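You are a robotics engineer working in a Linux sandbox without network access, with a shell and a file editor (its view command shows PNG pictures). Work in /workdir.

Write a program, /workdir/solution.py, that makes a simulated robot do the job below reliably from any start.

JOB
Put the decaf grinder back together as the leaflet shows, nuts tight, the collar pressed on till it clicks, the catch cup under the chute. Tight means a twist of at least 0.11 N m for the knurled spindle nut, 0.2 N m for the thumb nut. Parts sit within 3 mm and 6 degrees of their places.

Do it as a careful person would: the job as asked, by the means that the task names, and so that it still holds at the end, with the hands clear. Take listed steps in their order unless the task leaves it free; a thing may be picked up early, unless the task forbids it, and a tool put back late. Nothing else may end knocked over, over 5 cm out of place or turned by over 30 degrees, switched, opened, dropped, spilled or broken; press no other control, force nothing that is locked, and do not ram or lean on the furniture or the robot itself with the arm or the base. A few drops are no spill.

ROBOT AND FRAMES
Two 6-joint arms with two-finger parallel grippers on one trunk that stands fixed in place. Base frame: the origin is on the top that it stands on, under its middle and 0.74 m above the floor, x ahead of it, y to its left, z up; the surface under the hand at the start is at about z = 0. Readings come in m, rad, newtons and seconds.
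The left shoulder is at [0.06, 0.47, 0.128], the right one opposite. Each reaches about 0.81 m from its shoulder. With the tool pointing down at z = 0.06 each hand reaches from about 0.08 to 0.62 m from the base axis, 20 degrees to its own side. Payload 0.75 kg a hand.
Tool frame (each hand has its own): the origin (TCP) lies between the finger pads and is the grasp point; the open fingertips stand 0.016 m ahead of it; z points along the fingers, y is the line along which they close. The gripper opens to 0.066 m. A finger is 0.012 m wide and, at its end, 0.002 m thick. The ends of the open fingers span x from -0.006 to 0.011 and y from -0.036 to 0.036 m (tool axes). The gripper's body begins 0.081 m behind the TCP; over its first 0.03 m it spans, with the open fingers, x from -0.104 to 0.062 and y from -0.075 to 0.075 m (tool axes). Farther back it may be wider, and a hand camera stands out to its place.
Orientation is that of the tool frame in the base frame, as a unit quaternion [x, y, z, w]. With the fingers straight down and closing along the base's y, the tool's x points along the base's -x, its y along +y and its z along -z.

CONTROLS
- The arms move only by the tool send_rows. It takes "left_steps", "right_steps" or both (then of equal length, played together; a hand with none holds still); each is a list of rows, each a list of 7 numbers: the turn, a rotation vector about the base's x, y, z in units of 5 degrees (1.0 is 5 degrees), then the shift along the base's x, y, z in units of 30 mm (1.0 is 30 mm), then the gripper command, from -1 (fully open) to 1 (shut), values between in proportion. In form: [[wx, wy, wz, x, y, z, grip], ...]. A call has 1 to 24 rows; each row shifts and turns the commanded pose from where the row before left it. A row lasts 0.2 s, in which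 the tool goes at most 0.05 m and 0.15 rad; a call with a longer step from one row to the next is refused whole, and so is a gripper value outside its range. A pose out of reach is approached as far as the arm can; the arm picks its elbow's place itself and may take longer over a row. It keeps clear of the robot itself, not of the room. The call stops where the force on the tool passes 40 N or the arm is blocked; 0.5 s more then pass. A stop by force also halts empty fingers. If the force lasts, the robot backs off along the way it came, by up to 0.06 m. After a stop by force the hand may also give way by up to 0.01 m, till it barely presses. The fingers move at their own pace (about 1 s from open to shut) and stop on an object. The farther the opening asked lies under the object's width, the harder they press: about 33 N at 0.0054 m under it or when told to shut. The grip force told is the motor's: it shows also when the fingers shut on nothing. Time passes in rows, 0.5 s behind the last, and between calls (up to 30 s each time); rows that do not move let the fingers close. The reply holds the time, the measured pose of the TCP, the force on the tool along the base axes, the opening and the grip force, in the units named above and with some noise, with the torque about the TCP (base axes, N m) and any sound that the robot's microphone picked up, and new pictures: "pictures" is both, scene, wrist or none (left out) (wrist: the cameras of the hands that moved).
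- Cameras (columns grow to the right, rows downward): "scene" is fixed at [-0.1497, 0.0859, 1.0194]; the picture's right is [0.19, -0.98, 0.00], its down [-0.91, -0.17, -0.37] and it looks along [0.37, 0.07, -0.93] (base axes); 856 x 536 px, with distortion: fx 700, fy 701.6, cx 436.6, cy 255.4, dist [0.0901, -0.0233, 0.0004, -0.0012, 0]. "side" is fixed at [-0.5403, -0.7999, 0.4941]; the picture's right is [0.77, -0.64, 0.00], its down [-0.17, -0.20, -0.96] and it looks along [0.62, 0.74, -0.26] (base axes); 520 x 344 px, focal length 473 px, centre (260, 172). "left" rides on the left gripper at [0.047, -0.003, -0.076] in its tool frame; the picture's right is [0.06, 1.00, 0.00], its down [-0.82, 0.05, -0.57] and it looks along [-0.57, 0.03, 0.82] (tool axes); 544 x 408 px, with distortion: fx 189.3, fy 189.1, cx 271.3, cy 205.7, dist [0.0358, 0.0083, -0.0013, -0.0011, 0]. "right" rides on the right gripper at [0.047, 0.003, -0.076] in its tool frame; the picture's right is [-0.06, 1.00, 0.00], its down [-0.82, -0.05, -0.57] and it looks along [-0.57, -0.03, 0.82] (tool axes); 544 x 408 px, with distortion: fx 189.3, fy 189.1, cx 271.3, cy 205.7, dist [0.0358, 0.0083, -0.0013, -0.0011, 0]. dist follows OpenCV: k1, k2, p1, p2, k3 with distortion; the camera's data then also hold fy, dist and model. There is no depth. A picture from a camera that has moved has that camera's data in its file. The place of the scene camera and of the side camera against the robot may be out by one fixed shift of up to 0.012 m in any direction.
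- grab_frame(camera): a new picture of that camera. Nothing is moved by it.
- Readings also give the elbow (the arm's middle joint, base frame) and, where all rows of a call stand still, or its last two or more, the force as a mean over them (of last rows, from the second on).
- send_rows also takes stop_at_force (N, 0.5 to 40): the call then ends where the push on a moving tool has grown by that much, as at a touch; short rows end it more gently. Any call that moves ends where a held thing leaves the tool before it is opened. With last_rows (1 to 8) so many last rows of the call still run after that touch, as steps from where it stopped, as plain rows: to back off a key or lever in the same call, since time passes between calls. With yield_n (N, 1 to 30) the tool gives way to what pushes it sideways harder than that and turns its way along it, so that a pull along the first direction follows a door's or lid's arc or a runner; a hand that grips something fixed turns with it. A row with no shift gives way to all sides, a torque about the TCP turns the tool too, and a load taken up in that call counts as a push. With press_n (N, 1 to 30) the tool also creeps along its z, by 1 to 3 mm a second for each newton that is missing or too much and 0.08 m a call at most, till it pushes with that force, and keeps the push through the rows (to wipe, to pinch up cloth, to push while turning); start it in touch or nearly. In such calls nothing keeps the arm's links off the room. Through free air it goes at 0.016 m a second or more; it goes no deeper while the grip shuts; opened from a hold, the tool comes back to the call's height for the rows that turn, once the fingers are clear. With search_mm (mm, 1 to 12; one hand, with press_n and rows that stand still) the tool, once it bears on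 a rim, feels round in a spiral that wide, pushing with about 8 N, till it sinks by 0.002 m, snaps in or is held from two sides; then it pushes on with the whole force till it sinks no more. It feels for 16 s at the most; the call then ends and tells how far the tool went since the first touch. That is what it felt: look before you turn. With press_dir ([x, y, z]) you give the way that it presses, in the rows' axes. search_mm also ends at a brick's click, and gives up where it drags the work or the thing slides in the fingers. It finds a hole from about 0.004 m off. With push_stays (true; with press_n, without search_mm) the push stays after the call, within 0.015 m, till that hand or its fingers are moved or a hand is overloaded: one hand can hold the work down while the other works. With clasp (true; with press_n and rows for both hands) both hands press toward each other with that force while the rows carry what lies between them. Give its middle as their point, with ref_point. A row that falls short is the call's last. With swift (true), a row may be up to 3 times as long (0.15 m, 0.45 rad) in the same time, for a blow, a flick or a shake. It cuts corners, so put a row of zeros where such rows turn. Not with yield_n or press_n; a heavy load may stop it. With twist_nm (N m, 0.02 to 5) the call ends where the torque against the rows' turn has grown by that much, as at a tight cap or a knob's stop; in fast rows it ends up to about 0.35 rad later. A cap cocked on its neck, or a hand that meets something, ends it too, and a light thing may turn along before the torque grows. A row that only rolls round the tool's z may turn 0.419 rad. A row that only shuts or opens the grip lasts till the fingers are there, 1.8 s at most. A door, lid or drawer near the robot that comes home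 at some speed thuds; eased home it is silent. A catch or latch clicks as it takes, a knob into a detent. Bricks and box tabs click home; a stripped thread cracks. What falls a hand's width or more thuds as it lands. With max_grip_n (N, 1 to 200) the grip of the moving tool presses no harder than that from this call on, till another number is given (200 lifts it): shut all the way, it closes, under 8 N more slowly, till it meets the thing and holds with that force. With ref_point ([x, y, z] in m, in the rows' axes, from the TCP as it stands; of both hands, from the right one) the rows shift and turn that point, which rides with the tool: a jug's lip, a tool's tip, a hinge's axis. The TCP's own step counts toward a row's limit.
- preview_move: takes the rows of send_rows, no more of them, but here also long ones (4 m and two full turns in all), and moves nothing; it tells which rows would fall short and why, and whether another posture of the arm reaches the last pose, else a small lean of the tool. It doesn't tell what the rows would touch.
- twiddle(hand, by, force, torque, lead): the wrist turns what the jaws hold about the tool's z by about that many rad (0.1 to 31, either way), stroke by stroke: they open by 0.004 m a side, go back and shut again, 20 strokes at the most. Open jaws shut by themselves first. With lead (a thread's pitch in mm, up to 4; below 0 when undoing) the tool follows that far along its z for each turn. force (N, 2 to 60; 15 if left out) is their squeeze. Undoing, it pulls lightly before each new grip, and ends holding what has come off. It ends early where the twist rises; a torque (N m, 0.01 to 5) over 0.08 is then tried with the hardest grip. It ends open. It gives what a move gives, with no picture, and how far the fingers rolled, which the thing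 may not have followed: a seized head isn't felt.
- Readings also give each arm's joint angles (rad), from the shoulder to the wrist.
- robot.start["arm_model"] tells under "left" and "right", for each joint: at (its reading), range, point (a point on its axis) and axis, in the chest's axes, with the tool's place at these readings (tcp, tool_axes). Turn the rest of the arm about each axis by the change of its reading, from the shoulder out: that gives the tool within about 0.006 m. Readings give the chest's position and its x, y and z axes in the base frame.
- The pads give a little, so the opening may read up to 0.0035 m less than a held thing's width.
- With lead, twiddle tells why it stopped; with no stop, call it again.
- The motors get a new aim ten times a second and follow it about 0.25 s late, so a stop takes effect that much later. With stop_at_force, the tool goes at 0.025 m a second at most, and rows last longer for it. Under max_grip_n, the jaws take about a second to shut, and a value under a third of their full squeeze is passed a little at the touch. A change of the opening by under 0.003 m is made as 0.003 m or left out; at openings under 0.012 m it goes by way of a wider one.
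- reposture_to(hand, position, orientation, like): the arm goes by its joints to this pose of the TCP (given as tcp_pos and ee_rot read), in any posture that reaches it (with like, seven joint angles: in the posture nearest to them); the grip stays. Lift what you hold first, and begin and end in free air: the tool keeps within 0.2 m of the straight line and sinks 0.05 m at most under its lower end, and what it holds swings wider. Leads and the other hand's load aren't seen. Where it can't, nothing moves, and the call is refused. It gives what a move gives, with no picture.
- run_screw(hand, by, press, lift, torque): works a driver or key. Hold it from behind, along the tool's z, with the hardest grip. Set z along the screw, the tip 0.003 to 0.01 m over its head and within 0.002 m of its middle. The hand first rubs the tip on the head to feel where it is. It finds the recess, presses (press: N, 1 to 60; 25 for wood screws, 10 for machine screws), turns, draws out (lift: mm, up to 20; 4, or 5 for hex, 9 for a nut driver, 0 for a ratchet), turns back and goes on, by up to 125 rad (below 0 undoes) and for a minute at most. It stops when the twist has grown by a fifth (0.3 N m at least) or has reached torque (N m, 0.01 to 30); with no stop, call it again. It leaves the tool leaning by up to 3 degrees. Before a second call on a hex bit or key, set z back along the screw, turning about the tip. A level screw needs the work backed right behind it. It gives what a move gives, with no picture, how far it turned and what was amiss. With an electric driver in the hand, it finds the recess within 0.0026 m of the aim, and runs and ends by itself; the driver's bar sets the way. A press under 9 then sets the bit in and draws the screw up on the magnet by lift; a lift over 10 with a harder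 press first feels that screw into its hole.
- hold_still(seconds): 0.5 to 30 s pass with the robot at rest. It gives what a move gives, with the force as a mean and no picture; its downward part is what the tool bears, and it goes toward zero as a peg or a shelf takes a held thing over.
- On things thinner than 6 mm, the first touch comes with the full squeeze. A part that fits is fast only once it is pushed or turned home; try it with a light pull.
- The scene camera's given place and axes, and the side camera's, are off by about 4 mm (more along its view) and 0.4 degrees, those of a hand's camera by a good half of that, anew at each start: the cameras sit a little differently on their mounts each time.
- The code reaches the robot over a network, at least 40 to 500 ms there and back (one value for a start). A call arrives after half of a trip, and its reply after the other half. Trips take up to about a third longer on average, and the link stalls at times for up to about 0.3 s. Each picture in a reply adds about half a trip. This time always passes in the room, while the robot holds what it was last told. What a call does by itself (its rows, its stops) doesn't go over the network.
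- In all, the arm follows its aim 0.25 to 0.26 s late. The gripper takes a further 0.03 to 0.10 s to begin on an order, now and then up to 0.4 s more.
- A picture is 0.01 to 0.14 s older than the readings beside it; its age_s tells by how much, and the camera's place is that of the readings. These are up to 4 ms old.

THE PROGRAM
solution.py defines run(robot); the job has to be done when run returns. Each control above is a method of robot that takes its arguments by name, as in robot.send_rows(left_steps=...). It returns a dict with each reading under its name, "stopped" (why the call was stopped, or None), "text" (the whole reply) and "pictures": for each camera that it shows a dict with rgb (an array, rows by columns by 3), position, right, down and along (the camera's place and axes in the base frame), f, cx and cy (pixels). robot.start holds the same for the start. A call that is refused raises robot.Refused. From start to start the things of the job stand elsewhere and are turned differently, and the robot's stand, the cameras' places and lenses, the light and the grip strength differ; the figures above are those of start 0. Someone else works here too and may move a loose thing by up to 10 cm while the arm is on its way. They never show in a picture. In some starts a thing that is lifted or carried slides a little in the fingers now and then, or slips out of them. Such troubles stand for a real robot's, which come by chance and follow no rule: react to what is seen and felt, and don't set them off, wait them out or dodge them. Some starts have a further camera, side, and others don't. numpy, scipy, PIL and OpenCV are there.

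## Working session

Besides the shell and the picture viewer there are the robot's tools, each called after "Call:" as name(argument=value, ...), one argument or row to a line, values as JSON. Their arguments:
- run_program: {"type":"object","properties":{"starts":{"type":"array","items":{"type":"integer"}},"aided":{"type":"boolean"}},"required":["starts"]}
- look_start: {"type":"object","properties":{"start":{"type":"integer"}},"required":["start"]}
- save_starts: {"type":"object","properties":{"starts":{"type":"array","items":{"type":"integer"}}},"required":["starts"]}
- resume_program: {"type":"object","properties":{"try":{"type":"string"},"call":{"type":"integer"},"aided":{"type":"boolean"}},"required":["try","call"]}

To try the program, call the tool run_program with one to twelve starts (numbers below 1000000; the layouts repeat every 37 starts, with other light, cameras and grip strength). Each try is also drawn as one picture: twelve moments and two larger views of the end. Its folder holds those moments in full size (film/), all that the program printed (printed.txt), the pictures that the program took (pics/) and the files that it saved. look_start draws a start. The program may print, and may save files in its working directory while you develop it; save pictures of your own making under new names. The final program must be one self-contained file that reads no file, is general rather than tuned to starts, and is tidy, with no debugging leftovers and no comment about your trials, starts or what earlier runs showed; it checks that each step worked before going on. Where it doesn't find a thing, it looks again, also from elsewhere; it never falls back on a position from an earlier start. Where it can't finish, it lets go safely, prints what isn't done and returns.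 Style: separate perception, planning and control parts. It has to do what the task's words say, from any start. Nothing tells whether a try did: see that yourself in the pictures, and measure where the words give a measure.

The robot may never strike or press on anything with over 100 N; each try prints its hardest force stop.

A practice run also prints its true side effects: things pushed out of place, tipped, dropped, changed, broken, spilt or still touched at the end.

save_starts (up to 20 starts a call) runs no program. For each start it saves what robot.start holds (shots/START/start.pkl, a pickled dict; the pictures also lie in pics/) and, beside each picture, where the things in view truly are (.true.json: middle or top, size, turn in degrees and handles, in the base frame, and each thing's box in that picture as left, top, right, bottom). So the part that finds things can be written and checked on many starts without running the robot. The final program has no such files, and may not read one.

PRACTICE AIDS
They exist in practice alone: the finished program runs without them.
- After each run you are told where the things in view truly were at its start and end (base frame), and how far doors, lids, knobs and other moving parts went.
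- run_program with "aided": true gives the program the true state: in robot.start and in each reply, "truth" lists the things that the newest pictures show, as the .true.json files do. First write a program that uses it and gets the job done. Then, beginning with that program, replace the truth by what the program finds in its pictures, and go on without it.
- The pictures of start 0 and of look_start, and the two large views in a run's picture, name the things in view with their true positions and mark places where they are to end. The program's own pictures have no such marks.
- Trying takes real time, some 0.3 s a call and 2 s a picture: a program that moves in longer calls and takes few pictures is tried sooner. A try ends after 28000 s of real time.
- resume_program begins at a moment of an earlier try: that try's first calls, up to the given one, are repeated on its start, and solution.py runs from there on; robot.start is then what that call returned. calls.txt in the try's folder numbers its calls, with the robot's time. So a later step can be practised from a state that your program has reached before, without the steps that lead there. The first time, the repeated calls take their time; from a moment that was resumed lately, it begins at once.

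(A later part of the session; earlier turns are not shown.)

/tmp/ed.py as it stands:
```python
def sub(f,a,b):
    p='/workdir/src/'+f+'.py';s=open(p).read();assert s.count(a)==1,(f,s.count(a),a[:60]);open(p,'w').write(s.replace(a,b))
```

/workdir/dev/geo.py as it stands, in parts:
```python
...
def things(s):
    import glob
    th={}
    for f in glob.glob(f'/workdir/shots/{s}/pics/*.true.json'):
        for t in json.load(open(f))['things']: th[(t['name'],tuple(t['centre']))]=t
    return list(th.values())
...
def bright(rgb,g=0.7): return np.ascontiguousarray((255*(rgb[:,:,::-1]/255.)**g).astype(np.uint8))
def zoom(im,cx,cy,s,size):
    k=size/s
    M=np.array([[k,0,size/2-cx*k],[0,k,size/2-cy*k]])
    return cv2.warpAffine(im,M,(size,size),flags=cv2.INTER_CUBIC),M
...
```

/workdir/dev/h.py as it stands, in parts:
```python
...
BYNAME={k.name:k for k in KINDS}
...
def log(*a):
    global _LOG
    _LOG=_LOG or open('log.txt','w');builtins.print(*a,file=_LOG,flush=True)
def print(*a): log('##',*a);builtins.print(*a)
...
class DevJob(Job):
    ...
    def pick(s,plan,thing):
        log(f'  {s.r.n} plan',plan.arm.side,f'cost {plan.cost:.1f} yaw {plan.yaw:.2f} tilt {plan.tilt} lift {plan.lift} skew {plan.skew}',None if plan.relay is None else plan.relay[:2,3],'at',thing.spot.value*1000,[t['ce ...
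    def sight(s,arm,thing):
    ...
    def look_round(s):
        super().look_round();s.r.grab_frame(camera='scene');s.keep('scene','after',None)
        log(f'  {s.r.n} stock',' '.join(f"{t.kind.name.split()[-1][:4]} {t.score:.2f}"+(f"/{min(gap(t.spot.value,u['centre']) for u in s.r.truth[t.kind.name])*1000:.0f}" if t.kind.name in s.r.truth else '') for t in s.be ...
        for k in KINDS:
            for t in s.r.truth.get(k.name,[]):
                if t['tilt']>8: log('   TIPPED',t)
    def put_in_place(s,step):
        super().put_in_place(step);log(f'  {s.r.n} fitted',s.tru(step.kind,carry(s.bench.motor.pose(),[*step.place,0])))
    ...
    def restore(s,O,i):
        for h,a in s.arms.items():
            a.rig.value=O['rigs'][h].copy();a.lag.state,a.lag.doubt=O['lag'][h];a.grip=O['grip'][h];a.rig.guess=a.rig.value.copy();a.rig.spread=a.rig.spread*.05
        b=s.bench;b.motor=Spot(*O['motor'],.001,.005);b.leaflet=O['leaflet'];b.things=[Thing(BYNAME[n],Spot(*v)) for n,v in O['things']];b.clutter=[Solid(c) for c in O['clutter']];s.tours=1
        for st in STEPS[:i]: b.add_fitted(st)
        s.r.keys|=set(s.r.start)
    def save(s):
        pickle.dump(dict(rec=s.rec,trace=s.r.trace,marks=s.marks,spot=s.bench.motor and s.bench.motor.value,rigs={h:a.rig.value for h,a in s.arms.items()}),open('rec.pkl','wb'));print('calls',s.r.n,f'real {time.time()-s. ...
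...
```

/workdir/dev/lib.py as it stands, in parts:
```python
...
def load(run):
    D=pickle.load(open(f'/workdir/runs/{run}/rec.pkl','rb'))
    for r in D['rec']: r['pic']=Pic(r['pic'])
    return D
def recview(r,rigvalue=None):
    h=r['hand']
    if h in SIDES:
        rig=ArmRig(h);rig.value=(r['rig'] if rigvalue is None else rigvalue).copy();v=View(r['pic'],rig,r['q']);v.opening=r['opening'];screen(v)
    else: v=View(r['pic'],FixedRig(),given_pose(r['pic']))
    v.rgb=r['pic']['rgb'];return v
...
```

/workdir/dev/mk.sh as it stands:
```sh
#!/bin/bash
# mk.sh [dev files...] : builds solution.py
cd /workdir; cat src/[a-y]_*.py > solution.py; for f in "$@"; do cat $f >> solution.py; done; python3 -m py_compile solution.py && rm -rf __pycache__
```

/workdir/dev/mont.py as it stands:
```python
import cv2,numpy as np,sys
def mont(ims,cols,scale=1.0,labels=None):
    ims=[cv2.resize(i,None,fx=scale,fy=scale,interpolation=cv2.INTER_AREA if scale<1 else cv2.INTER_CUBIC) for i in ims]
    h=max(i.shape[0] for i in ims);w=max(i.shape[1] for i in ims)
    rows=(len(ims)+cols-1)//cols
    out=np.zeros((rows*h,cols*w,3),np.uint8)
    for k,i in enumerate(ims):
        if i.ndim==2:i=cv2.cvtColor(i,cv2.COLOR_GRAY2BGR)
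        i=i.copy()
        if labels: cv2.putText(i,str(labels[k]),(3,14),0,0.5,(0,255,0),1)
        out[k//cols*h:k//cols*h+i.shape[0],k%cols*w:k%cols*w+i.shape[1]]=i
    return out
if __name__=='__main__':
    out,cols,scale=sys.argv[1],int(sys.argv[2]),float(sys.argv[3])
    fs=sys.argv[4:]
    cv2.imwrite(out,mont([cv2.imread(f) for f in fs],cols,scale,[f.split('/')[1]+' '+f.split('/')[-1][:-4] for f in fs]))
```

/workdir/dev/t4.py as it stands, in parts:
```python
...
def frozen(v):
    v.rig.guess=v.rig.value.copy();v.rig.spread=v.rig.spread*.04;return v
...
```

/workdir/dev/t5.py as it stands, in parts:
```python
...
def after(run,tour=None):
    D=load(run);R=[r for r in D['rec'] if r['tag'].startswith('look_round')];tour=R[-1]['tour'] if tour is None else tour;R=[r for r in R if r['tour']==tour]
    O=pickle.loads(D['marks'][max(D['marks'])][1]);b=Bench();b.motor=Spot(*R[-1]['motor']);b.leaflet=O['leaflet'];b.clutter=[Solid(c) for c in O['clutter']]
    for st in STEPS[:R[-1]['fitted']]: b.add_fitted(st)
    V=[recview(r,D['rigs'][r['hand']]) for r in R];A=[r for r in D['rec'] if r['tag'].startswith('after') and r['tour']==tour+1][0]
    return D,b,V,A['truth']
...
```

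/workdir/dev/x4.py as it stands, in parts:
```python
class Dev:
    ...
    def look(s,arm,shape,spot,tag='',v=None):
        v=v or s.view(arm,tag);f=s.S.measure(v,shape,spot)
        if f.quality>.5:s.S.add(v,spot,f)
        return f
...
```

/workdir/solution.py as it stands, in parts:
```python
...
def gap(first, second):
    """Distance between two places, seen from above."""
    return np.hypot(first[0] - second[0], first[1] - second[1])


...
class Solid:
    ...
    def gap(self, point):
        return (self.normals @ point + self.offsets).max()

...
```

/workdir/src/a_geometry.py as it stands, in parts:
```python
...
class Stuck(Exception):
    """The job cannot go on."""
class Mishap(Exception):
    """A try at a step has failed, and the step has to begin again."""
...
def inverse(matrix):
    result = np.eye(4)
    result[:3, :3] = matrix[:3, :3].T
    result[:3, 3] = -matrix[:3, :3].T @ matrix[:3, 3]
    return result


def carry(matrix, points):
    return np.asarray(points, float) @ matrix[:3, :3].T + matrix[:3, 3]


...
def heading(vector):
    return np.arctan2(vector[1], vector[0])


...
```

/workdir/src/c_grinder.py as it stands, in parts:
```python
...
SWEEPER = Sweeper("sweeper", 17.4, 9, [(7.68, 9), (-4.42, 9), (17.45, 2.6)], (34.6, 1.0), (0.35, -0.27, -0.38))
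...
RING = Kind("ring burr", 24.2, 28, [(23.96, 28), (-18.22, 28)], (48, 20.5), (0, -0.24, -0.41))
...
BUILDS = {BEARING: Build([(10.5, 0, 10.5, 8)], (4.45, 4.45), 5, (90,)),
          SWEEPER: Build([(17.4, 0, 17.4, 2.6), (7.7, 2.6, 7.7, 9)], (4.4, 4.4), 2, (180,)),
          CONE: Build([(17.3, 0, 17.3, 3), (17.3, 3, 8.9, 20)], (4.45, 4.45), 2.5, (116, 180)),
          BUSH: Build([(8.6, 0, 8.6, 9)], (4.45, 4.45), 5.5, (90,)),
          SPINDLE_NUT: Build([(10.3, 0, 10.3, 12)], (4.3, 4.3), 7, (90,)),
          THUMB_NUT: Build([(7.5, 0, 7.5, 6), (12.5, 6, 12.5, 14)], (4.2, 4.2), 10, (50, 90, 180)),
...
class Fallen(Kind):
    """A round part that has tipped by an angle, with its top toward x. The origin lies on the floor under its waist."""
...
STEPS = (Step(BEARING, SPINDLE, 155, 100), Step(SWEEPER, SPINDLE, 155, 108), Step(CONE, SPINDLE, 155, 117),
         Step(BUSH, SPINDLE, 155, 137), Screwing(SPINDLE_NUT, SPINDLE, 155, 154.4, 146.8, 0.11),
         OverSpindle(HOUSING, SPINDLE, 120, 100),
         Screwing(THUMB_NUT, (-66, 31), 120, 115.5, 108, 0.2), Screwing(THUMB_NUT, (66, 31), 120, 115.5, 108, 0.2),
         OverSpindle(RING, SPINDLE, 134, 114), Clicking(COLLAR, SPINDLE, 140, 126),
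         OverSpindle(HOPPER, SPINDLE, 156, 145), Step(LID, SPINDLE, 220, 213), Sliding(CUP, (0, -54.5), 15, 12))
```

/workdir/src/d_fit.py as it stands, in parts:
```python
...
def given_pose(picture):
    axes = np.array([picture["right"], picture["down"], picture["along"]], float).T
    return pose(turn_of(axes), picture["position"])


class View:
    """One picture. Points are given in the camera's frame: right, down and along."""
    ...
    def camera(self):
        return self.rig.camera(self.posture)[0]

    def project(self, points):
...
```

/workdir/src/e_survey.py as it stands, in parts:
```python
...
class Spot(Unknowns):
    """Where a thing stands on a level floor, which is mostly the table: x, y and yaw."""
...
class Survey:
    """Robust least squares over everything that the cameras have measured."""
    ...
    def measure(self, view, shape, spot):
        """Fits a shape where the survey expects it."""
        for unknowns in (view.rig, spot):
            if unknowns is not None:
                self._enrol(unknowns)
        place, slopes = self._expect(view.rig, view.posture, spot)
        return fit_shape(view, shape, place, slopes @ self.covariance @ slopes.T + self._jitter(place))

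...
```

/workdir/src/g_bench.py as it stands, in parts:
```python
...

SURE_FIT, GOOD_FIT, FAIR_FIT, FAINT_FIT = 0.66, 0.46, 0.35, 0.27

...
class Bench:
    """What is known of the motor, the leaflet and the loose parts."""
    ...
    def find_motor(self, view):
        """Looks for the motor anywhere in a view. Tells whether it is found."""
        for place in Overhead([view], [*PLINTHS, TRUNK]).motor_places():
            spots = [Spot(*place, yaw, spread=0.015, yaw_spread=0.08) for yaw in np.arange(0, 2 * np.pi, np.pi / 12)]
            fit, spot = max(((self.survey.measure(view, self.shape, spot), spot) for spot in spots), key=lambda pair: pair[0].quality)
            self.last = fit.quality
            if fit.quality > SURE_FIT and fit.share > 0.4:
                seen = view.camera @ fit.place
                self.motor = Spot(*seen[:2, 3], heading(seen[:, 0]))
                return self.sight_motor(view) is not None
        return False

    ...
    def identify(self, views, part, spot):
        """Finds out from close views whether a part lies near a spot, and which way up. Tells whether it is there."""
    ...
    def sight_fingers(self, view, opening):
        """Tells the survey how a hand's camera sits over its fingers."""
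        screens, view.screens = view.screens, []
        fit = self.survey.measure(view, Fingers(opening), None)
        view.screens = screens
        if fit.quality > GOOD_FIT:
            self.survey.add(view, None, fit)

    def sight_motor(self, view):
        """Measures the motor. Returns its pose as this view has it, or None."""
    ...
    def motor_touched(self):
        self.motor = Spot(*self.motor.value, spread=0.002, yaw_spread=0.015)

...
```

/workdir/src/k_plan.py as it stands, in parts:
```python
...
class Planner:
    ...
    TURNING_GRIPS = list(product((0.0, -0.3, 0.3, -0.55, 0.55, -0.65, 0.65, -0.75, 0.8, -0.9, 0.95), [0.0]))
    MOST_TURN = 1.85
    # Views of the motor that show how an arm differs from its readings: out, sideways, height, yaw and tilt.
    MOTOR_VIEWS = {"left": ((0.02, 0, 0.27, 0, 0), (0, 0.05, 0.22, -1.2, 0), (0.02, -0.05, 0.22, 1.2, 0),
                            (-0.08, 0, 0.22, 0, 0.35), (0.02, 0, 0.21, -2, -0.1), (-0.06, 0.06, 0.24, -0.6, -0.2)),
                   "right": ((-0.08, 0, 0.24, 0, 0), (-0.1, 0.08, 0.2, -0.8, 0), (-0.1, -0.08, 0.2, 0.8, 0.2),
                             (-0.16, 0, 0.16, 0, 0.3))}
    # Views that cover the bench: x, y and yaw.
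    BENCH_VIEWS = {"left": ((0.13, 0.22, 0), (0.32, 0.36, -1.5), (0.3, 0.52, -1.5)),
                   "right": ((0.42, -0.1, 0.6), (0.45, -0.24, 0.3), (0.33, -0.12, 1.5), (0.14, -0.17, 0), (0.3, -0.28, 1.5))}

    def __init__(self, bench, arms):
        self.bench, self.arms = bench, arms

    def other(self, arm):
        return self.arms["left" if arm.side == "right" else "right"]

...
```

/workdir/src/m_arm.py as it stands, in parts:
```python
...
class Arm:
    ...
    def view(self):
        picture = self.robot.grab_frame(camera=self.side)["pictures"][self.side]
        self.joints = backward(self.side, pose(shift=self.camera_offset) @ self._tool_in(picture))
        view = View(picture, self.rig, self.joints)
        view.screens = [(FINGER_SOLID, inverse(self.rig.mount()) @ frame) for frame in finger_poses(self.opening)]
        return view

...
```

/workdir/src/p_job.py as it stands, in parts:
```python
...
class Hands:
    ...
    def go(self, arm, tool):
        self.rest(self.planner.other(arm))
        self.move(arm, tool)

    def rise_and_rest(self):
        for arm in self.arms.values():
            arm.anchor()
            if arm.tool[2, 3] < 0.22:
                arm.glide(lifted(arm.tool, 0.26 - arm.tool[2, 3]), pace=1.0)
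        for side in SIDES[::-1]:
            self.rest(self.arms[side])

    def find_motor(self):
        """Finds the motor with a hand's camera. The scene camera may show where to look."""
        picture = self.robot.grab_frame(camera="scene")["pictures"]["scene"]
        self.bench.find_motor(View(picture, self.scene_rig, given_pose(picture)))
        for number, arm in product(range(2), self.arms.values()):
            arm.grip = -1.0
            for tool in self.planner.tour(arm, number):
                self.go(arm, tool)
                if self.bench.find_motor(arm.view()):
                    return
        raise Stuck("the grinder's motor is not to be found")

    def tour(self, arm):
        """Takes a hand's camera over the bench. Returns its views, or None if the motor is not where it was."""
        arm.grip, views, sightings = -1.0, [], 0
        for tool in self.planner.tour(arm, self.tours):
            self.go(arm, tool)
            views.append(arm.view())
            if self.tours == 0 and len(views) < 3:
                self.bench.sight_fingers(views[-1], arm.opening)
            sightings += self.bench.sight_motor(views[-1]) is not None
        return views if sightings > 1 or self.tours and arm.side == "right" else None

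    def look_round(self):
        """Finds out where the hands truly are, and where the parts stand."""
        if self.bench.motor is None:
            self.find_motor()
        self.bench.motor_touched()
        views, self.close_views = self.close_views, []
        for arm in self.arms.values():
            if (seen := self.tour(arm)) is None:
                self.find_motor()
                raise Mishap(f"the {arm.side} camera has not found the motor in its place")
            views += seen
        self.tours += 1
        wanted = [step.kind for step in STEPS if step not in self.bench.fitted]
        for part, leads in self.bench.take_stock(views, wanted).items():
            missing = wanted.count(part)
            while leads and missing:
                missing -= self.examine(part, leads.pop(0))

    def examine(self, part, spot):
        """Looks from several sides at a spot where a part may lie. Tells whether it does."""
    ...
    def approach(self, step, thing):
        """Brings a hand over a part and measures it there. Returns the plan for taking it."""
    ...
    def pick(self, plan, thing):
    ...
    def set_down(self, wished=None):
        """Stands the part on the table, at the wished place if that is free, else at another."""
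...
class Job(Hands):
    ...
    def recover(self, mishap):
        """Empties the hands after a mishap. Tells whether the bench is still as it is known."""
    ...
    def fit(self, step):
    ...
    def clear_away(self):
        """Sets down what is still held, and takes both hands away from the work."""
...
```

```bash
cd /workdir; export OMP_NUM_THREADS=1 OPENBLAS_NUM_THREADS=1; cat > /tmp/e4.py <<'E'
exec(open('/tmp/ed.py').read())
sub('g_bench','''Tells whether it is found."""
        for place in Overhead''','''Tells whether it is found beyond doubt."""
        for place in Overhead''')
sub('g_bench','''                self.motor = Spot(*seen[:2, 3], heading(seen[:, 0]))
                return self.sight_motor(view) is not None
''','''                self.motor = Spot(*seen[:2, 3], heading(seen[:, 0]), spread=0.02, yaw_spread=0.1)
                return fit.quality > CLEAR_FIT
''')
sub('g_bench','''SURE_FIT, GOOD_FIT, FAIR_FIT, FAINT_FIT = 0.66,''','''CLEAR_FIT, SURE_FIT, GOOD_FIT, FAIR_FIT, FAINT_FIT = 0.77, 0.66,''')
s=open('/workdir/src/p_job.py').read();a=s.index('    def find_motor(');b=s.index('        self.tours += 1')
s=s[:a]+'''    def find_motor(self):
        """Finds the motor with a hand's camera. The scene camera may show where to look."""
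        picture = self.robot.grab_frame(camera="scene")["pictures"]["scene"]
        scene = View(picture, self.scene_rig, given_pose(picture))
        self.bench.find_motor(scene)
        for number, arm in product(range(2), self.arms.values()):
            arm.grip = -1.0
            for tool in self.planner.tour(arm, number):
                self.go(arm, tool)
                if self.bench.find_motor(arm.view()):
                    self.bench.sight_motor(scene)
                    return
        if self.bench.motor is None:
            raise Stuck("the grinder's motor is not to be found")

    def tour(self, side):
        """Takes a hand's camera over the bench. Returns its views, and whether they show the motor in its place."""
        arm, views, sightings = self.arms[side], [], 0
        arm.grip = -1.0
        for tool in self.planner.tour(arm, self.tours):
            self.go(arm, tool)
            views.append(arm.view())
            if self.tours == 0 and len(views) < 3:
                self.bench.sight_fingers(views[-1], arm.opening)
            sightings += self.bench.sight_motor(views[-1]) is not None
        return views, sightings > 1

    def look_round(self):
        """Finds out where the hands truly are, and where the parts stand."""
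        in_place = self.tours > 0
        if in_place:
            self.bench.motor_touched()
            left_views, in_place = self.tour("left")
        if not in_place:
            self.find_motor()
            left_views, in_place = self.tour("left")
        right_views, seen_from_right = self.tour("right")
        if not in_place or not (seen_from_right or self.tours):
            raise Mishap("the hands' cameras do not find the motor")
        views, self.close_views = self.close_views + left_views + right_views, []
'''+s[b:]
open('/workdir/src/p_job.py','w').write(s)
sub('k_plan','''((0.13, 0.22, 0), (0.32, 0.36, -1.5), (0.3, 0.52, -1.5))''','''((0.13, 0.22, 0), (0.32, 0.36, -1.5), (0.3, 0.52, -1.5), (0.24, 0.58, 2.0))''')
E
python3 /tmp/e4.py
python3 - <<'E'
p='/workdir/dev/h.py';s=open(p).read()
s=s.replace('''    def put_in_place(s,step):''','''    def examine(s,part,spot):
        n=len(s.rec);r=super().examine(part,spot);L=s.r.truth.get(part.name,[]);t=min(L,key=lambda t:gap(t['centre'],spot.value)) if L else None;seen=[]
        for e,q,f,sp in s.bench.last:
            key=(round(np.degrees(f.angle)),round(np.degrees(sp.value[2])/30) if f.period else 0)
            if key not in [k for k,_ in seen]: seen.append((key,f'{key[0]}@{np.degrees(sp.value[2]):.0f}:{e:.0f}/{q:.2f}'))
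        for x in s.rec[n:]: x['lead']=(part.name,spot.value.copy(),spot.floor,s.r.n)
        log(f'  {s.r.n} examine {part.name} {r} views {len(s.rec)-n}',*[x for _,x in seen[:4]],'TRUE',t and (t['tilt'],t['yaw'],round(gap(t['centre'],(s.bench.things[-1].spot if r else spot).value)*1000),s.r.n-t['call']));return r
    def put_in_place(s,step):''')
s=s.replace('''None if plan.relay is None else plan.relay[:2,3],''','''None if plan.relay is None else plan.relay[:2,3],f'TURN {plan.kind.angle:.2f}->{(plan.turned[0] if plan.turned else plan.kind).angle:.2f}' if plan.kind.angle else '',''')
s=s.replace('''{t.score:.2f}"''','''{getattr(t,'score',0):.2f}"''')
s=s.replace("r['tag'].startswith('look_round')","r['tag'].startswith('tour')")
open(p,'w').write(s)
E
cat > dev/e_up.py <<'E'
def run(robot):
    old=OLD;O=pickle.loads(pickle.load(open(f'/workdir/runs/{old}/rec.pkl','rb'))['marks'][0][1])
    st=robot.send_rows(left_steps=[[0]*6+[O['grip']['left']]],right_steps=[[0]*6+[O['grip']['right']]],pictures='both')
    j=DevJob(robot,st);j.restore(O,0);last=pickle.load(open(f'/workdir/runs/{old}/rec.pkl','rb'))['rec'][-1]['truth']
    j.bench.lost={BYNAME[n]:min(L,key=lambda t:-t['tilt'])['centre'][:2] for n,L in last.items() if n in BYNAME and any(t['tilt']>8 for t in L)}
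    try:
        j.look_round()
        for part in list(j.bench.lost):
            step=[s for s in STEPS if s.kind is part][0];j.now=part.name;j.failed=[];log('==',part.name,j.r.n)
            for k in range(5):
                try:
                    ts=[t for t in j.bench.things if t.kind.part is part and t.kind.angle]
                    if not ts: break
                    plan=j.approach(step,ts[0]);j.pick(plan,ts[0]);j.set_down(plan.relay)
                    if not j.examine(part,j.bench.things.pop().spot): raise Mishap('not where set down')
                except Mishap as m:
                    log('mishap',m)
                    if not j.recover(m): j.look_round()
        j.clear_away()
    except Exception: log(traceback.format_exc());print(traceback.format_exc()[-400:])
    j.save()
E
python3 - <<'E'
import pickle
for s in (30,31,32,33): print(s,pickle.load(open(f'/workdir/runs/036_start{s}/rec.pkl','rb'))['marks'][0][0])
E
echo "OLD='036_start32'" > /tmp/old.py; dev/mk.sh dev/h.py /tmp/old.py dev/e_up.py
```

```text
30 149
31 174
32 179
33 168
```

```bash
cd /workdir; cat > dev/old.py <<'E'
def which(robot,runs):
    """the run and step whose mark has this moment"""
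    best=[]
    for run in runs:
        D=pickle.load(open(f'/workdir/runs/{run}/rec.pkl','rb'))
        for i,(c,_) in D['marks'].items():
            r=[t[3] for t in D['trace'] if t[0]<=c and 't' in t[3]][-1];best.append((abs(r['t']-robot.start['t']),run,i))
    return min(best)[1:]
E
sed -i "s/old=OLD;/old=which(robot,['036_start30','036_start31','036_start32','036_start33'])[0];log(old);/" dev/e_up.py; dev/mk.sh dev/h.py dev/old.py dev/e_up.py
```

```text
(no output)
```

Call:
resume_program(
  try="036_start32",
  call=179,
  aided=true,
)

```text
start 32: the program ran to its end; ended at 1003 s after 301 calls; force stops 0; side effects: none; picture: runs/037_start32/film.png
truly, at the start (base frame, m): grinder motor middle [0.382, 0.188, 0.078], turned 178.0 degrees; brass bearing middle [0.347, 0.027, 0.004], turned 177.0 degrees; sweeper middle [0.146, 0.242, 0.005], turned 99.0 degrees; cone burr middle [0.274, 0.35, 0.01], turned -52.0 degrees; red bush middle [0.307, 0.056, 0.005], turned 176.0 degrees; burr housing middle [0.365, 0.408, 0.017], turned 92.0 degrees; ring burr middle [0.216, 0.209, 0.014], turned -22.0 degrees; bean hopper middle [0.463, -0.25, 0.038], turned -160.0 degrees; knobbed lid middle [0.351, -0.101, 0.014], turned 22.0 degrees; catch cup middle [0.604, -0.132, 0.029], turned -39.0 degrees; knurled spindle nut middle [0.254, 0.5, 0.006], turned -156.0 degrees; thumb nut middle [0.254, -0.069, 0.007], turned -123.0 degrees; thumb nut middle [0.434, -0.019, 0.007], turned -34.0 degrees; grind collar middle [0.18, -0.213, 0.015], turned 65.0 degrees; grinder leaflet middle [0.616, 0.377, 0.133], turned -88.0 degrees; tap handle middle [0.275, -0.43, 0.07], turned 90.0 degrees
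truly, at the end (base frame, m): grinder motor middle [0.382, 0.188, 0.078], turned 178.0 degrees; brass bearing middle [0.101, -0.051, 0.004], turned 174.0 degrees; sweeper middle [0.146, 0.242, 0.005], turned 99.0 degrees; cone burr middle [0.274, 0.35, 0.01], turned -52.0 degrees; red bush middle [0.118, 0.016, 0.005], turned -58.0 degrees; burr housing middle [0.365, 0.408, 0.017], turned 92.0 degrees; ring burr middle [0.216, 0.209, 0.014], turned -22.0 degrees; bean hopper middle [0.463, -0.25, 0.038], turned -160.0 degrees; knobbed lid middle [0.351, -0.101, 0.014], turned 23.0 degrees; catch cup middle [0.189, -0.017, 0.029], turned 120.0 degrees; knurled spindle nut middle [0.153, 0.094, 0.006], turned -63.0 degrees; thumb nut middle [0.254, -0.069, 0.007], turned -123.0 degrees; thumb nut middle [0.098, 0.15, 0.007], turned -33.0 degrees; grind collar middle [0.18, -0.213, 0.015], turned 65.0 degrees; tap handle middle [0.275, -0.43, 0.07], turned 90.0 degrees; tap handle middle [0.335, -0.43, 0.07], turned 90.0 degrees
calls 300 real 559s
```

```bash
cd /workdir; grep -vE "load q|preview" runs/037_start32/log.txt | cut -c1-210
```

```text
036_start32
  50 examine brass bearing True views 3 90@-60:82/0.73 90@121:80/0.72 0@-0:-13/0.27 TRUE (90, 30.0, 4, 0)
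  58 examine catch cup True views 3 90@-76:186/0.70 90@104:144/0.68 180@0:-26/0.28 0@0:-62/0.25 TRUE (90, -166.0, 5, 0)
  66 examine thumb nut True views 3 180@0:122/0.70 0@0:80/0.69 50@114:27/0.46 90@-3:27/0.44 TRUE (180, 22.0, 6, 0)
  74 examine thumb nut True views 3 0@-0:70/0.64 90@-38:7/0.38 50@-27:6/0.38 50@-137:6/0.37 TRUE (0, -123.0, 4, 0)
  82 examine knurled spindle nut True views 3 90@-46:107/0.85 90@-45:107/0.85 90@135:107/0.84 90@134:107/0.84 TRUE (90, -135.0, 8, 0)
  90 examine red bush True views 3 90@-73:42/0.57 90@-79:42/0.57 90@103:40/0.56 90@107:38/0.55 TRUE (90, 15.0, 5, 0)
  91 stock burr 0.69/5 hous 0.65/7 burr 0.57/7 hopp 0.54/6 swee 0.52/6 coll 0.49/5 lid 0.43/6 bear 0.00/4 cup 0.00/5 nut 0.00/6 nut 0.00/4 nut 0.00/8 bush 0.00/5 13 of 13
   TIPPED {'name': 'brass bearing', 'centre': [0.098, -0.066, 0.011], 'size': [0.022, 0.021, 0.008], 'yaw': 30.0, 'tilt': 90, 'foot_top_z': [-0.004, 0.025], 'call': 91}
   TIPPED {'name': 'red bush', 'centre': [0.262, 0.024, 0.009], 'size': [0.018, 0.017, 0.009], 'yaw': 15.0, 'tilt': 90, 'foot_top_z': [-0.004, 0.021], 'call': 91}
   TIPPED {'name': 'knurled spindle nut', 'centre': [0.441, 0.47, 0.01], 'size': [0.021, 0.02, 0.012], 'yaw': -135.0, 'tilt': 90, 'foot_top_z': [-0.004, 0.024], 'call': 91}
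   TIPPED {'name': 'thumb nut', 'centre': [0.129, 0.137, 0.007], 'size': [0.026, 0.025, 0.014], 'yaw': 22.0, 'tilt': 180, 'foot_top_z': [0.0, 0.014], 'call': 91}
   TIPPED {'name': 'catch cup', 'centre': [0.159, 0.0, 0.026], 'size': [0.052, 0.052, 0.058], 'yaw': -166.0, 'tilt': 90, 'foot_top_z': [-0.01, 0.061], 'call': 91}
== brass bearing 91
  94 plan right cost 10.1 yaw -1.06 tilt -0.55 lift 0.0 skew 0.0 [ 0.1  -0.05] TURN 1.57->0.20 at [   94.58   -68.35 -1064.1 ] [[0.098, -0.066, 0.011]]
  124 examine brass bearing True views 3 0@-0:86/0.80 90@89:10/0.38 90@-91:8/0.37 90@-147:4/0.36 TRUE (0, 174.0, 5, 0)
== catch cup 124
  127 plan right cost 2.3 yaw -1.32 tilt -0.55 lift 0.0 skew 0.0 [ 0.18 -0.02] TURN 1.57->0.00 at [  156.88    -5.5  -1320.33] [[0.159, 0.0, 0.026]]
  155 examine catch cup True views 3 0@-0:89/0.50 180@-0:63/0.51 90@-100:-40/0.25 90@34:-59/0.17 TRUE (0, 120.0, 3, 0)
== thumb nut 155
  160 plan left cost 8.2 yaw 2.88 tilt -0.75 lift 0.0 skew 2.88 [0.1  0.15] TURN 3.14->1.39 at [127.74 130.19   0.03] [[0.254, -0.069, 0.007], [0.129, 0.137, 0.007]]
  189 examine thumb nut True views 3 90@-17:99/0.68 90@162:70/0.60 50@156:28/0.45 0@0:16/0.42 TRUE (90, -107.0, 7, 0)
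  192 plan left cost 4.5 yaw -0.31 tilt -0.65 lift 0.0 skew 0.0 [0.1  0.15] TURN 1.57->0.00 at [  96.92  140.96 -311.94] [[0.254, -0.069, 0.007], [0.096, 0.148, 0.012]]
  194 sight q 0.52 [  96.92  140.83 -303.81] [[0.254, -0.069, 0.007], [0.096, 0.148, 0.012]]
  222 examine thumb nut True views 3 0@-0:116/0.84 50@91:29/0.47 50@-174:26/0.46 50@20:19/0.42 TRUE (0, -33.0, 6, 0)
== knurled spindle nut 222
  226 plan left cost 13.3 yaw 2.35 tilt 0.55 lift 0.0 skew -3.142 [0.15 0.09] TURN 1.57->0.30 at [ 439.66  462.81 -793.69] [[0.441, 0.47, 0.01]]
  259 examine knurled spindle nut True views 3 0@0:68/0.69 90@-88:31/0.50 90@91:27/0.48 90@-8:21/0.44 TRUE (180, -63.0, 4, 0)
== red bush 259
  263 plan right cost 18.7 yaw 1.84 tilt 0.65 lift 0.0 skew -3.142 [0.11 0.01] TURN 1.57->0.30 at [  258.82    21.8  -1303.44] [[0.262, 0.024, 0.009]]
   call 287 {'right hand out of reach, approached as far as the arm can': 'row 1 (row 1: joint 5 at its end (1 is at the shoulder); short by 0.007 m and 0.017 rad)'} None
  299 examine red bush True views 3 0@0:105/0.92 90@68:28/0.50 90@-114:25/0.48 90@173:18/0.45 TRUE (0, -58.0, 5, 0)
## calls 300 real 559s
```

Call:
resume_program(
  try="036_start30",
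  call=149,
  aided=true,
)

```text
start 30: the program ran to its end; ended at 852 s after 244 calls; force stops 0; side effects: none; picture: runs/038_start30/film.png
truly, at the start (base frame, m): grinder motor middle [0.312, 0.18, 0.078], turned 10.0 degrees; brass bearing middle [0.312, 0.393, 0.004], turned 140.0 degrees; sweeper middle [0.298, 0.569, 0.005], turned -59.0 degrees; cone burr middle [0.162, 0.124, 0.01], turned -164.0 degrees; red bush middle [0.072, 0.286, 0.005], turned 130.0 degrees; burr housing middle [0.394, 0.384, 0.017], turned -98.0 degrees; ring burr middle [0.115, 0.209, 0.014], turned -108.0 degrees; bean hopper middle [0.552, -0.007, 0.038], turned -157.0 degrees; knobbed lid middle [0.197, -0.044, 0.014], turned 167.0 degrees; catch cup middle [0.304, -0.206, 0.029], turned 65.0 degrees; knurled spindle nut middle [0.247, 0.42, 0.006], turned -6.0 degrees; thumb nut middle [0.214, -0.12, 0.007], turned -57.0 degrees; thumb nut middle [0.294, 0.319, 0.007], turned 35.0 degrees; grind collar middle [0.349, -0.005, 0.015], turned 102.0 degrees; tap handle middle [0.285, -0.38, 0.07], turned 90.0 degrees; tap handle middle [0.345, -0.38, 0.07], turned 90.0 degrees
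truly, at the end (base frame, m): grinder motor middle [0.312, 0.18, 0.078], turned 10.0 degrees; brass bearing middle [0.312, 0.393, 0.004], turned 140.0 degrees; sweeper middle [0.149, -0.046, 0.017], turned 105.0 degrees; cone burr middle [0.181, 0.042, 0.01], turned -158.0 degrees; red bush middle [0.072, 0.286, 0.005], turned 130.0 degrees; burr housing middle [0.394, 0.384, 0.017], turned -98.0 degrees; ring burr middle [0.09, 0.159, 0.014], turned -139.0 degrees; bean hopper middle [0.552, -0.007, 0.038], turned -157.0 degrees; knobbed lid middle [0.226, -0.299, 0.014], turned 119.0 degrees; catch cup middle [0.114, 0.045, 0.029], turned 158.0 degrees; knurled spindle nut middle [0.247, 0.42, 0.006], turned -6.0 degrees; thumb nut middle [0.203, 0.021, 0.007], turned -23.0 degrees; thumb nut middle [0.294, 0.319, 0.007], turned 35.0 degrees; grind collar middle [0.349, -0.005, 0.015], turned 102.0 degrees; tap handle middle [0.225, -0.38, 0.07], turned 90.0 degrees; tap handle middle [0.285, -0.38, 0.07], turned 90.0 degrees
calls 243 real 493s
```

Call:
resume_program(
  try="036_start31",
  call=174,
  aided=true,
)

```text
start 31: the program ran to its end; ended at 962 s after 215 calls; force stops 0; side effects: none; picture: runs/039_start31/film.png
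truly, at the start (base frame, m): grinder motor middle [0.391, 0.152, 0.078], turned -5.0 degrees; brass bearing middle [0.339, 0.323, 0.004], turned -168.0 degrees; sweeper middle [0.238, 0.156, 0.005], turned -153.0 degrees; cone burr middle [0.237, 0.278, 0.01], turned -120.0 degrees; red bush middle [0.176, 0.308, 0.005], turned -12.0 degrees; burr housing middle [0.45, 0.387, 0.017], turned -67.0 degrees; ring burr middle [0.147, 0.106, 0.014], turned -42.0 degrees; bean hopper middle [0.386, -0.009, 0.038], turned 165.0 degrees; knobbed lid middle [0.478, -0.075, 0.014], turned -171.0 degrees; catch cup middle [0.284, -0.249, 0.029], turned 135.0 degrees; knurled spindle nut middle [0.355, 0.421, 0.006], turned -13.0 degrees; thumb nut middle [0.295, -0.179, 0.007], turned -141.0 degrees; thumb nut middle [0.14, -0.047, 0.007], turned 15.0 degrees; grind collar middle [0.41, -0.221, 0.015], turned 86.0 degrees; grinder leaflet middle [0.629, 0.317, 0.133], turned -91.0 degrees; tap handle middle [0.335, -0.43, 0.07], turned 90.0 degrees
truly, at the end (base frame, m): grinder motor middle [0.391, 0.152, 0.078], turned -5.0 degrees; brass bearing middle [0.074, 0.158, 0.004], turned -52.0 degrees; sweeper middle [0.238, 0.156, 0.005], turned -153.0 degrees; cone burr middle [0.238, 0.278, 0.01], turned -120.0 degrees; red bush middle [0.177, 0.317, 0.005], turned -17.0 degrees; burr housing middle [0.45, 0.387, 0.017], turned -67.0 degrees; ring burr middle [0.147, 0.104, 0.014], turned -42.0 degrees; bean hopper middle [0.167, 0.204, 0.038], turned 50.0 degrees; knobbed lid middle [0.2, -0.349, 0.014], turned -63.0 degrees; catch cup middle [0.152, 0.009, 0.029], turned 108.0 degrees; knurled spindle nut middle [0.355, 0.421, 0.006], turned -13.0 degrees; thumb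 nut middle [0.091, -0.051, 0.007], turned 102.0 degrees; thumb nut middle [0.154, -0.074, 0.007], turned -132.0 degrees; grind collar middle [0.41, -0.221, 0.015], turned 86.0 degrees; tap handle middle [0.275, -0.43, 0.07], turned 90.0 degrees; tap handle middle [0.335, -0.43, 0.07], turned 90.0 degrees
calls 214 real 675s
```

```bash
cd /workdir; for r in $(ls -d runs/03[89]*); do grep -vE "load q|preview|TIPPED" $r/log.txt | cut -c1-190; done
```

```text
036_start30
  51 examine sweeper True views 3 180@0:134/0.84 0@-0:90/0.57 TRUE (180, -136.0, 10, 0)
  58 examine ring burr True views 3 90@136:162/0.68 90@-44:156/0.67 0@-0:-73/0.20 TRUE (90, 45.0, 12, 0)
  59 stock hous 0.59/13 burr 0.57/9 cup 0.55/10 bear 0.54/14 nut 0.51/9 bush 0.48/12 nut 0.45/13 hopp 0.45/11 coll 0.43/9 lid 0.41/6 nut 0.39/12 swee 0.00/10 burr 0.00/12 13 of 13
== sweeper 59
  63 plan left cost 21.8 yaw -1.57 tilt 0.3 lift 0.0 skew -1.571 [0.15 0.13] TURN 3.14->3.14 at [86.44 88.58  0.12] [[0.096, 0.086, 0.005]]
  88 examine sweeper True views 2 180@0:104/0.91 0@0:62/0.58 TRUE (180, -60.0, 10, 0)
  91 plan right cost 18.5 yaw -1.05 tilt -0.65 lift 0.0 skew -1.047 [ 0.14 -0.05] TURN 3.14->1.49 at [155.19 129.76   0.  ] [[0.165, 0.127, 0.005]]
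  122 examine sweeper False views 3 180@-0:-7/0.32 0@-0:-36/0.26 TRUE (91, 105.0, 7, 0)
mishap not where set down
  171 examine sweeper False views 3 0@0:-14/0.32 180@-0:-17/0.29 TRUE (91, 105.0, 206, 0)
  178 examine sweeper False views 3 180@0:6/0.37 0@0:-30/0.28 TRUE (91, 105.0, 228, 0)
  186 examine sweeper False views 3 180@0:-7/0.33 0@-0:-23/0.29 TRUE (91, 105.0, 9, 0)
  194 examine sweeper False views 3 180@-0:-52/0.17 0@0:-99/0.11 TRUE (91, 105.0, 293, 0)
  201 examine sweeper False views 3 180@0:-7/0.32 0@0:-45/0.24 TRUE (91, 105.0, 404, 0)
  208 examine ring burr True views 3 90@136:176/0.71 90@-44:163/0.69 0@-0:-75/0.19 TRUE (90, 45.0, 11, 0)
  209 stock hous 0.60/13 nut 0.58/12 nut 0.56/9 burr 0.49/10 bear 0.46/12 cup 0.45/10 nut 0.45/13 coll 0.45/9 hopp 0.44/11 bush 0.40/10 lid 0.39/6 burr 0.00/11 12 of 13
== ring burr 209
  213 plan left cost 2.8 yaw 2.35 tilt -0.65 lift 0.0 skew 0.0 [0.08 0.16] TURN 1.57->0.00 at [  82.37  158.56 2354.52] [[0.094, 0.156, 0.025]]
  242 examine ring burr True views 3 0@0:214/0.80 90@2:12/0.37 90@-179:-0/0.34 90@91:-15/0.30 TRUE (0, -139.0, 9, 0)
## calls 243 real 493s
036_start31
  50 examine thumb nut True views 3 0@-0:114/0.83 50@1:31/0.48 50@176:29/0.47 50@-179:25/0.45 TRUE (0, -132.0, 5, 0)
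  62 examine thumb nut True views 3 90@-44:62/0.56 90@-45:59/0.55 50@-58:9/0.38 90@116:2/0.36 TRUE (90, -132.0, 7, 0)
  70 examine brass bearing True views 3 90@116:68/0.66 90@-64:65/0.65 0@0:-13/0.29 TRUE (90, 26.0, 6, 0)
  77 examine bean hopper True views 3 90@117:210/0.78 90@-63:136/0.63 0@0:-118/0.14 180@-0:-195/0.11 TRUE (90, -153.0, 9, 0)
  85 examine catch cup True views 3 90@-61:186/0.70 90@118:154/0.71 180@0:-61/0.19 0@0:-106/0.17 TRUE (90, -151.0, 7, 0)
  86 stock hous 0.61/8 burr 0.60/5 nut 0.49/7 swee 0.45/6 coll 0.44/6 lid 0.43/4 burr 0.37/6 nut 0.00/5 nut 0.00/7 bear 0.00/6 hopp 0.00/9 cup 0.00/7 12 of 13
== thumb nut 86
  89 plan right cost 4.6 yaw -0.77 tilt -0.65 lift 0.0 skew 0.0 [ 0.1  -0.05] TURN 1.57->0.00 at [ 101.32  -49.63 -770.25] [[0.094, -0.05, 0.012], [0.154, -0.074, 0.007]]
  91 sight q 0.38 [ 100.5   -50.36 -761.51] [[0.094, -0.05, 0.012], [0.154, -0.074, 0.007]]
  121 examine thumb nut True views 3 0@-0:83/0.77 50@73:28/0.46 50@93:25/0.45 50@-47:19/0.42 TRUE (0, 102.0, 5, 0)
== brass bearing 121
  125 plan left cost 9.1 yaw 2.04 tilt -0.55 lift 0.0 skew 0.0 [0.08 0.16] TURN 1.57->0.20 at [ 365.63  327.86 2042.46] [[0.36, 0.326, 0.011]]
  151 examine brass bearing True views 3 0@0:92/0.78 90@-5:8/0.39 90@-176:5/0.36 90@180:2/0.36 TRUE (0, -52.0, 6, 0)
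== bean hopper 151
  154 plan left cost 5.6 yaw 5.18 tilt 0.55 lift 0.0 skew -3.142 [0.17 0.21] TURN 1.57->0.00 at [ 200.2   281.75 2043.25] [[0.198, 0.273, 0.029]]
  181 examine bean hopper True views 3 0@-0:278/0.84 180@-0:-54/0.28 90@137:-59/0.25 90@-42:-73/0.25 TRUE (0, 50.0, 6, 0)
== catch cup 181
  185 sight q 0.54 [  198.99    17.8  -1083.39] [[0.187, 0.017, 0.026]]
  185 plan right cost 2.3 yaw -1.08 tilt -0.55 lift 0.0 skew 0.0 [0.15 0.01] TURN 1.57->0.00 at [  198.99    17.8  -1083.39] [[0.187, 0.017, 0.026]]
  213 examine catch cup True views 3 0@-0:182/0.65 180@0:129/0.68 90@-71:-52/0.19 90@-100:-65/0.21 TRUE (0, 108.0, 6, 0)
## calls 214 real 675s
```

```bash
cd /workdir; export OMP_NUM_THREADS=1 OPENBLAS_NUM_THREADS=1; cat > dev/t9.py <<'E'
exec(open('/workdir/dev/lib.py').read())
def crop(r,n,size=230):
    v=recview(r);near=r['lead'][1] if 'lead' in r else v.rig.tool(v.posture)[:3,3];t=min(r['truth'][n],key=lambda t:gap(t['centre'],near));p=carry(inverse(v.camera),t['centre']);k=BYNAME[n]
    return zoom(bright(v.rgb,.6),*v.project(p),3.2*np.hypot(k.radius,k.height/2)*189/p[2],size)[0],f"{n.split()[-1]} {t['tilt']} c{r['call']}"
if __name__=='__main__':
    out=[]
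    for a in sys.argv[1:]:
        run,n,*c=a.split(':');D=load(run);lo,hi=map(int,c) if c else (0,9999)
        out+=[crop(r,n) for r in D['rec'] if r.get('lead',[''])[0]==n and lo<=r['call']<=hi]
    cv2.imwrite('/tmp/o.png',mont([o[0] for o in out],6,1,[o[1] for o in out]))
E
python3 dev/t9.py "038_start30:ring burr" "037_start32:knurled spindle nut" "038_start30:sweeper:110:123"
```

```text
(no output)
```

View /tmp/o.png

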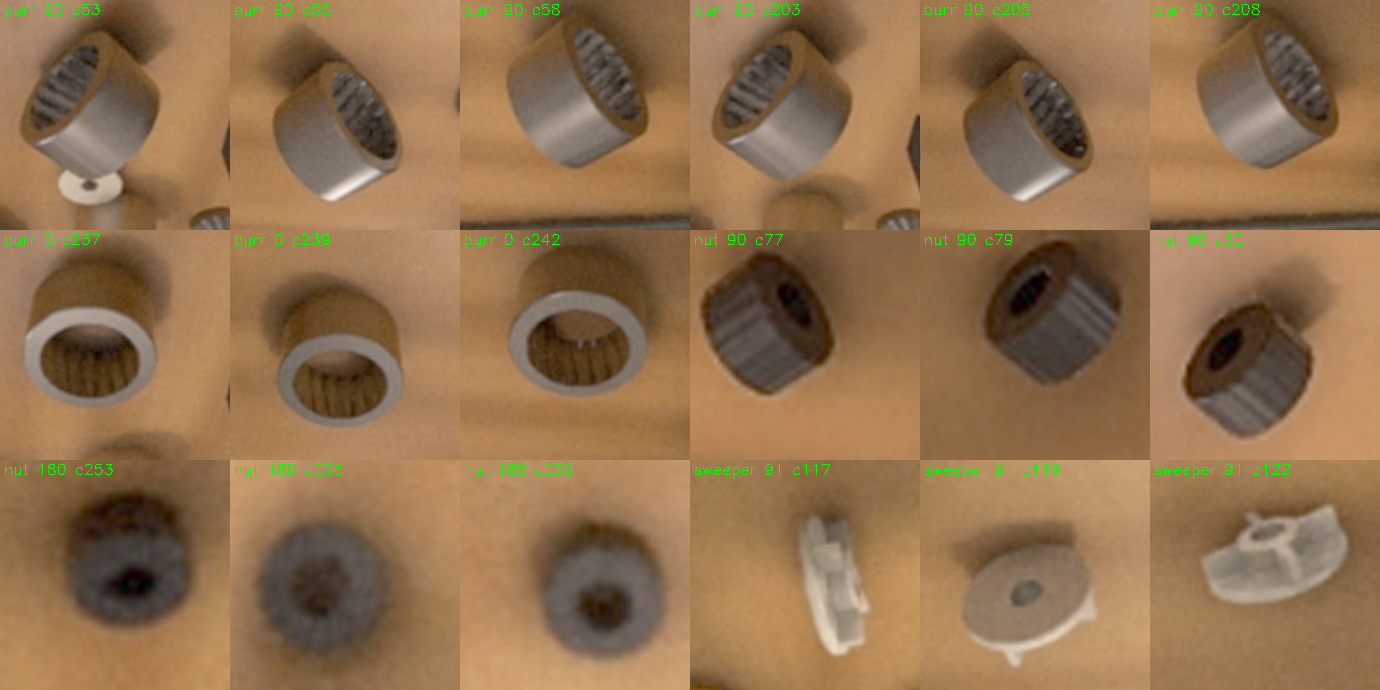

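```bash
cd /workdir; export OMP_NUM_THREADS=1 OPENBLAS_NUM_THREADS=1; cat > dev/t10.py <<'E'
exec(open('/workdir/dev/t4.py').read().split("if __name__")[0])
D=load('038_start30')
for r in D['rec']:
    if r.get('lead',[''])[0]=='ring burr' and r['call']<210:
        v=frozen(recview(r));out=[]
        for b in (17.5,18.2,19,19.7,20.4):
            BUILDS[RING].bores=(b,b);f=Fallen(RING,np.pi/2);fit=Survey().measure(v,f,Spot(.0824,.1586,2.37,.004,.05));out.append(fit.quality)
        print(r['call'],'top seen' if carry(inverse(fit.place),[0,0,0])[0]>0 else 'foot seen',np.array(out))
D=load('038_start30');V=[frozen(recview(r)) for r in D['rec'] if r.get('lead',[''])[0]=='sweeper' and 110<r['call']<123];L=[r['lead'] for r in D['rec'] if r.get('lead',[''])[0]=='sweeper' and 110<r['call']<123][0]
BUILDS[SWEEPER].rests=(90,180);b=Bench();print(b.identify(V,SWEEPER,Spot(*L[1])),[(round(e),round(q,2),round(np.degrees(f.angle)),round(np.degrees(s.value[2]))) for e,q,f,s in b.last[:12]])
E
python3 dev/t10.py; sed -i 's/(4.4, 4.4), 2, (180,))/(4.4, 4.4), 2, (90, 180))/' src/c_grinder.py
cat > dev/e_go.py <<'E'
def run(robot):
    st=robot.send_rows(left_steps=[[0]*6+[-1]],right_steps=[[0]*6+[-1]],pictures='both');dev_run_from(robot,st)
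def dev_run_from(robot,st):
    j=DevJob(robot,st)
    try:
        j.rise_and_rest()
        for step in STEPS[:5]: j.fit(step)
    except Exception: log(traceback.format_exc())
    j.clear_away();j.save()
E
dev/mk.sh dev/h.py dev/e_go.py; tail -3 runs/037_start32/calls.txt
```

```text
53 top seen [0.67 0.69 0.71 0.61 0.42]
55 foot seen [0.63 0.73 0.7  0.64 0.62]
58 top seen [0.66 0.65 0.6  0.59 0.55]
203 top seen [0.7  0.71 0.78 0.7  0.51]
205 foot seen [0.62 0.72 0.72 0.62 0.54]
208 top seen [0.66 0.68 0.61 0.58 0.56]
True [(115, np.float32(0.69), 90, -167), (114, np.float32(0.69), 90, -167), (113, np.float32(0.68), 90, -167), (113, np.float32(0.68), 90, -167), (112, np.float32(0.68), 90, -168), (82, np.float32(0.59), 90, 10), (61, np.float32(0.53), 90, 10), (59, np.float32(0.53), 90, 15), (41, np.float32(0.48), 90, 24), (-9, np.float32(0.32), 180, 0), (-16, np.float32(0.29), 180, 0), (-27, np.float32(0.29), 0, 0)]
478 997.7 s send_rows
479 997.7 s grab_frame
480 1003.1 s send_rows
```

Call:
resume_program(
  try="037_start32",
  call=480,
  aided=true,
)

```text
start 32: the program ran to its end; ended at 1513 s after 345 calls; force stops 1, the hardest at 40 N; side effects: none; picture: runs/040_start32/film.png
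truly, at the start (base frame, m): grinder motor middle [0.382, 0.188, 0.078], turned 178.0 degrees; brass bearing middle [0.347, 0.027, 0.004], turned 177.0 degrees; sweeper middle [0.146, 0.242, 0.005], turned 99.0 degrees; cone burr middle [0.274, 0.35, 0.01], turned -52.0 degrees; red bush middle [0.307, 0.056, 0.005], turned 176.0 degrees; burr housing middle [0.365, 0.408, 0.017], turned 92.0 degrees; ring burr middle [0.216, 0.209, 0.014], turned -22.0 degrees; bean hopper middle [0.463, -0.25, 0.038], turned -160.0 degrees; knobbed lid middle [0.351, -0.101, 0.014], turned 22.0 degrees; catch cup middle [0.604, -0.132, 0.029], turned -39.0 degrees; knurled spindle nut middle [0.254, 0.5, 0.006], turned -156.0 degrees; thumb nut middle [0.254, -0.069, 0.007], turned -123.0 degrees; thumb nut middle [0.434, -0.019, 0.007], turned -34.0 degrees; grind collar middle [0.18, -0.213, 0.015], turned 65.0 degrees; grinder leaflet middle [0.616, 0.377, 0.133], turned -88.0 degrees; tap handle middle [0.275, -0.43, 0.07], turned 90.0 degrees
truly, at the end (base frame, m): grinder motor middle [0.382, 0.188, 0.078], turned 178.0 degrees; brass bearing middle [0.38, 0.158, 0.104], turned 130.0 degrees; sweeper middle [0.381, 0.157, 0.112], turned 132.0 degrees; cone burr middle [0.381, 0.157, 0.127], turned -73.0 degrees; red bush middle [0.381, 0.158, 0.141], turned 68.0 degrees; burr housing middle [0.365, 0.408, 0.017], turned 92.0 degrees; ring burr middle [0.216, 0.209, 0.014], turned -22.0 degrees; bean hopper middle [0.463, -0.25, 0.038], turned -160.0 degrees; knobbed lid middle [0.351, -0.101, 0.014], turned 23.0 degrees; catch cup middle [0.189, -0.016, 0.029], turned 120.0 degrees; knurled spindle nut middle [0.381, 0.157, 0.152], turned -46.0 degrees; thumb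 nut middle [0.254, -0.069, 0.007], turned -123.0 degrees; thumb nut middle [0.087, 0.115, 0.012], turned 71.0 degrees; grind collar middle [0.18, -0.213, 0.015], turned 65.0 degrees; tap handle middle [0.275, -0.43, 0.07], turned 90.0 degrees; tap handle middle [0.335, -0.43, 0.07], turned 90.0 degrees
calls 344 real 906s
```

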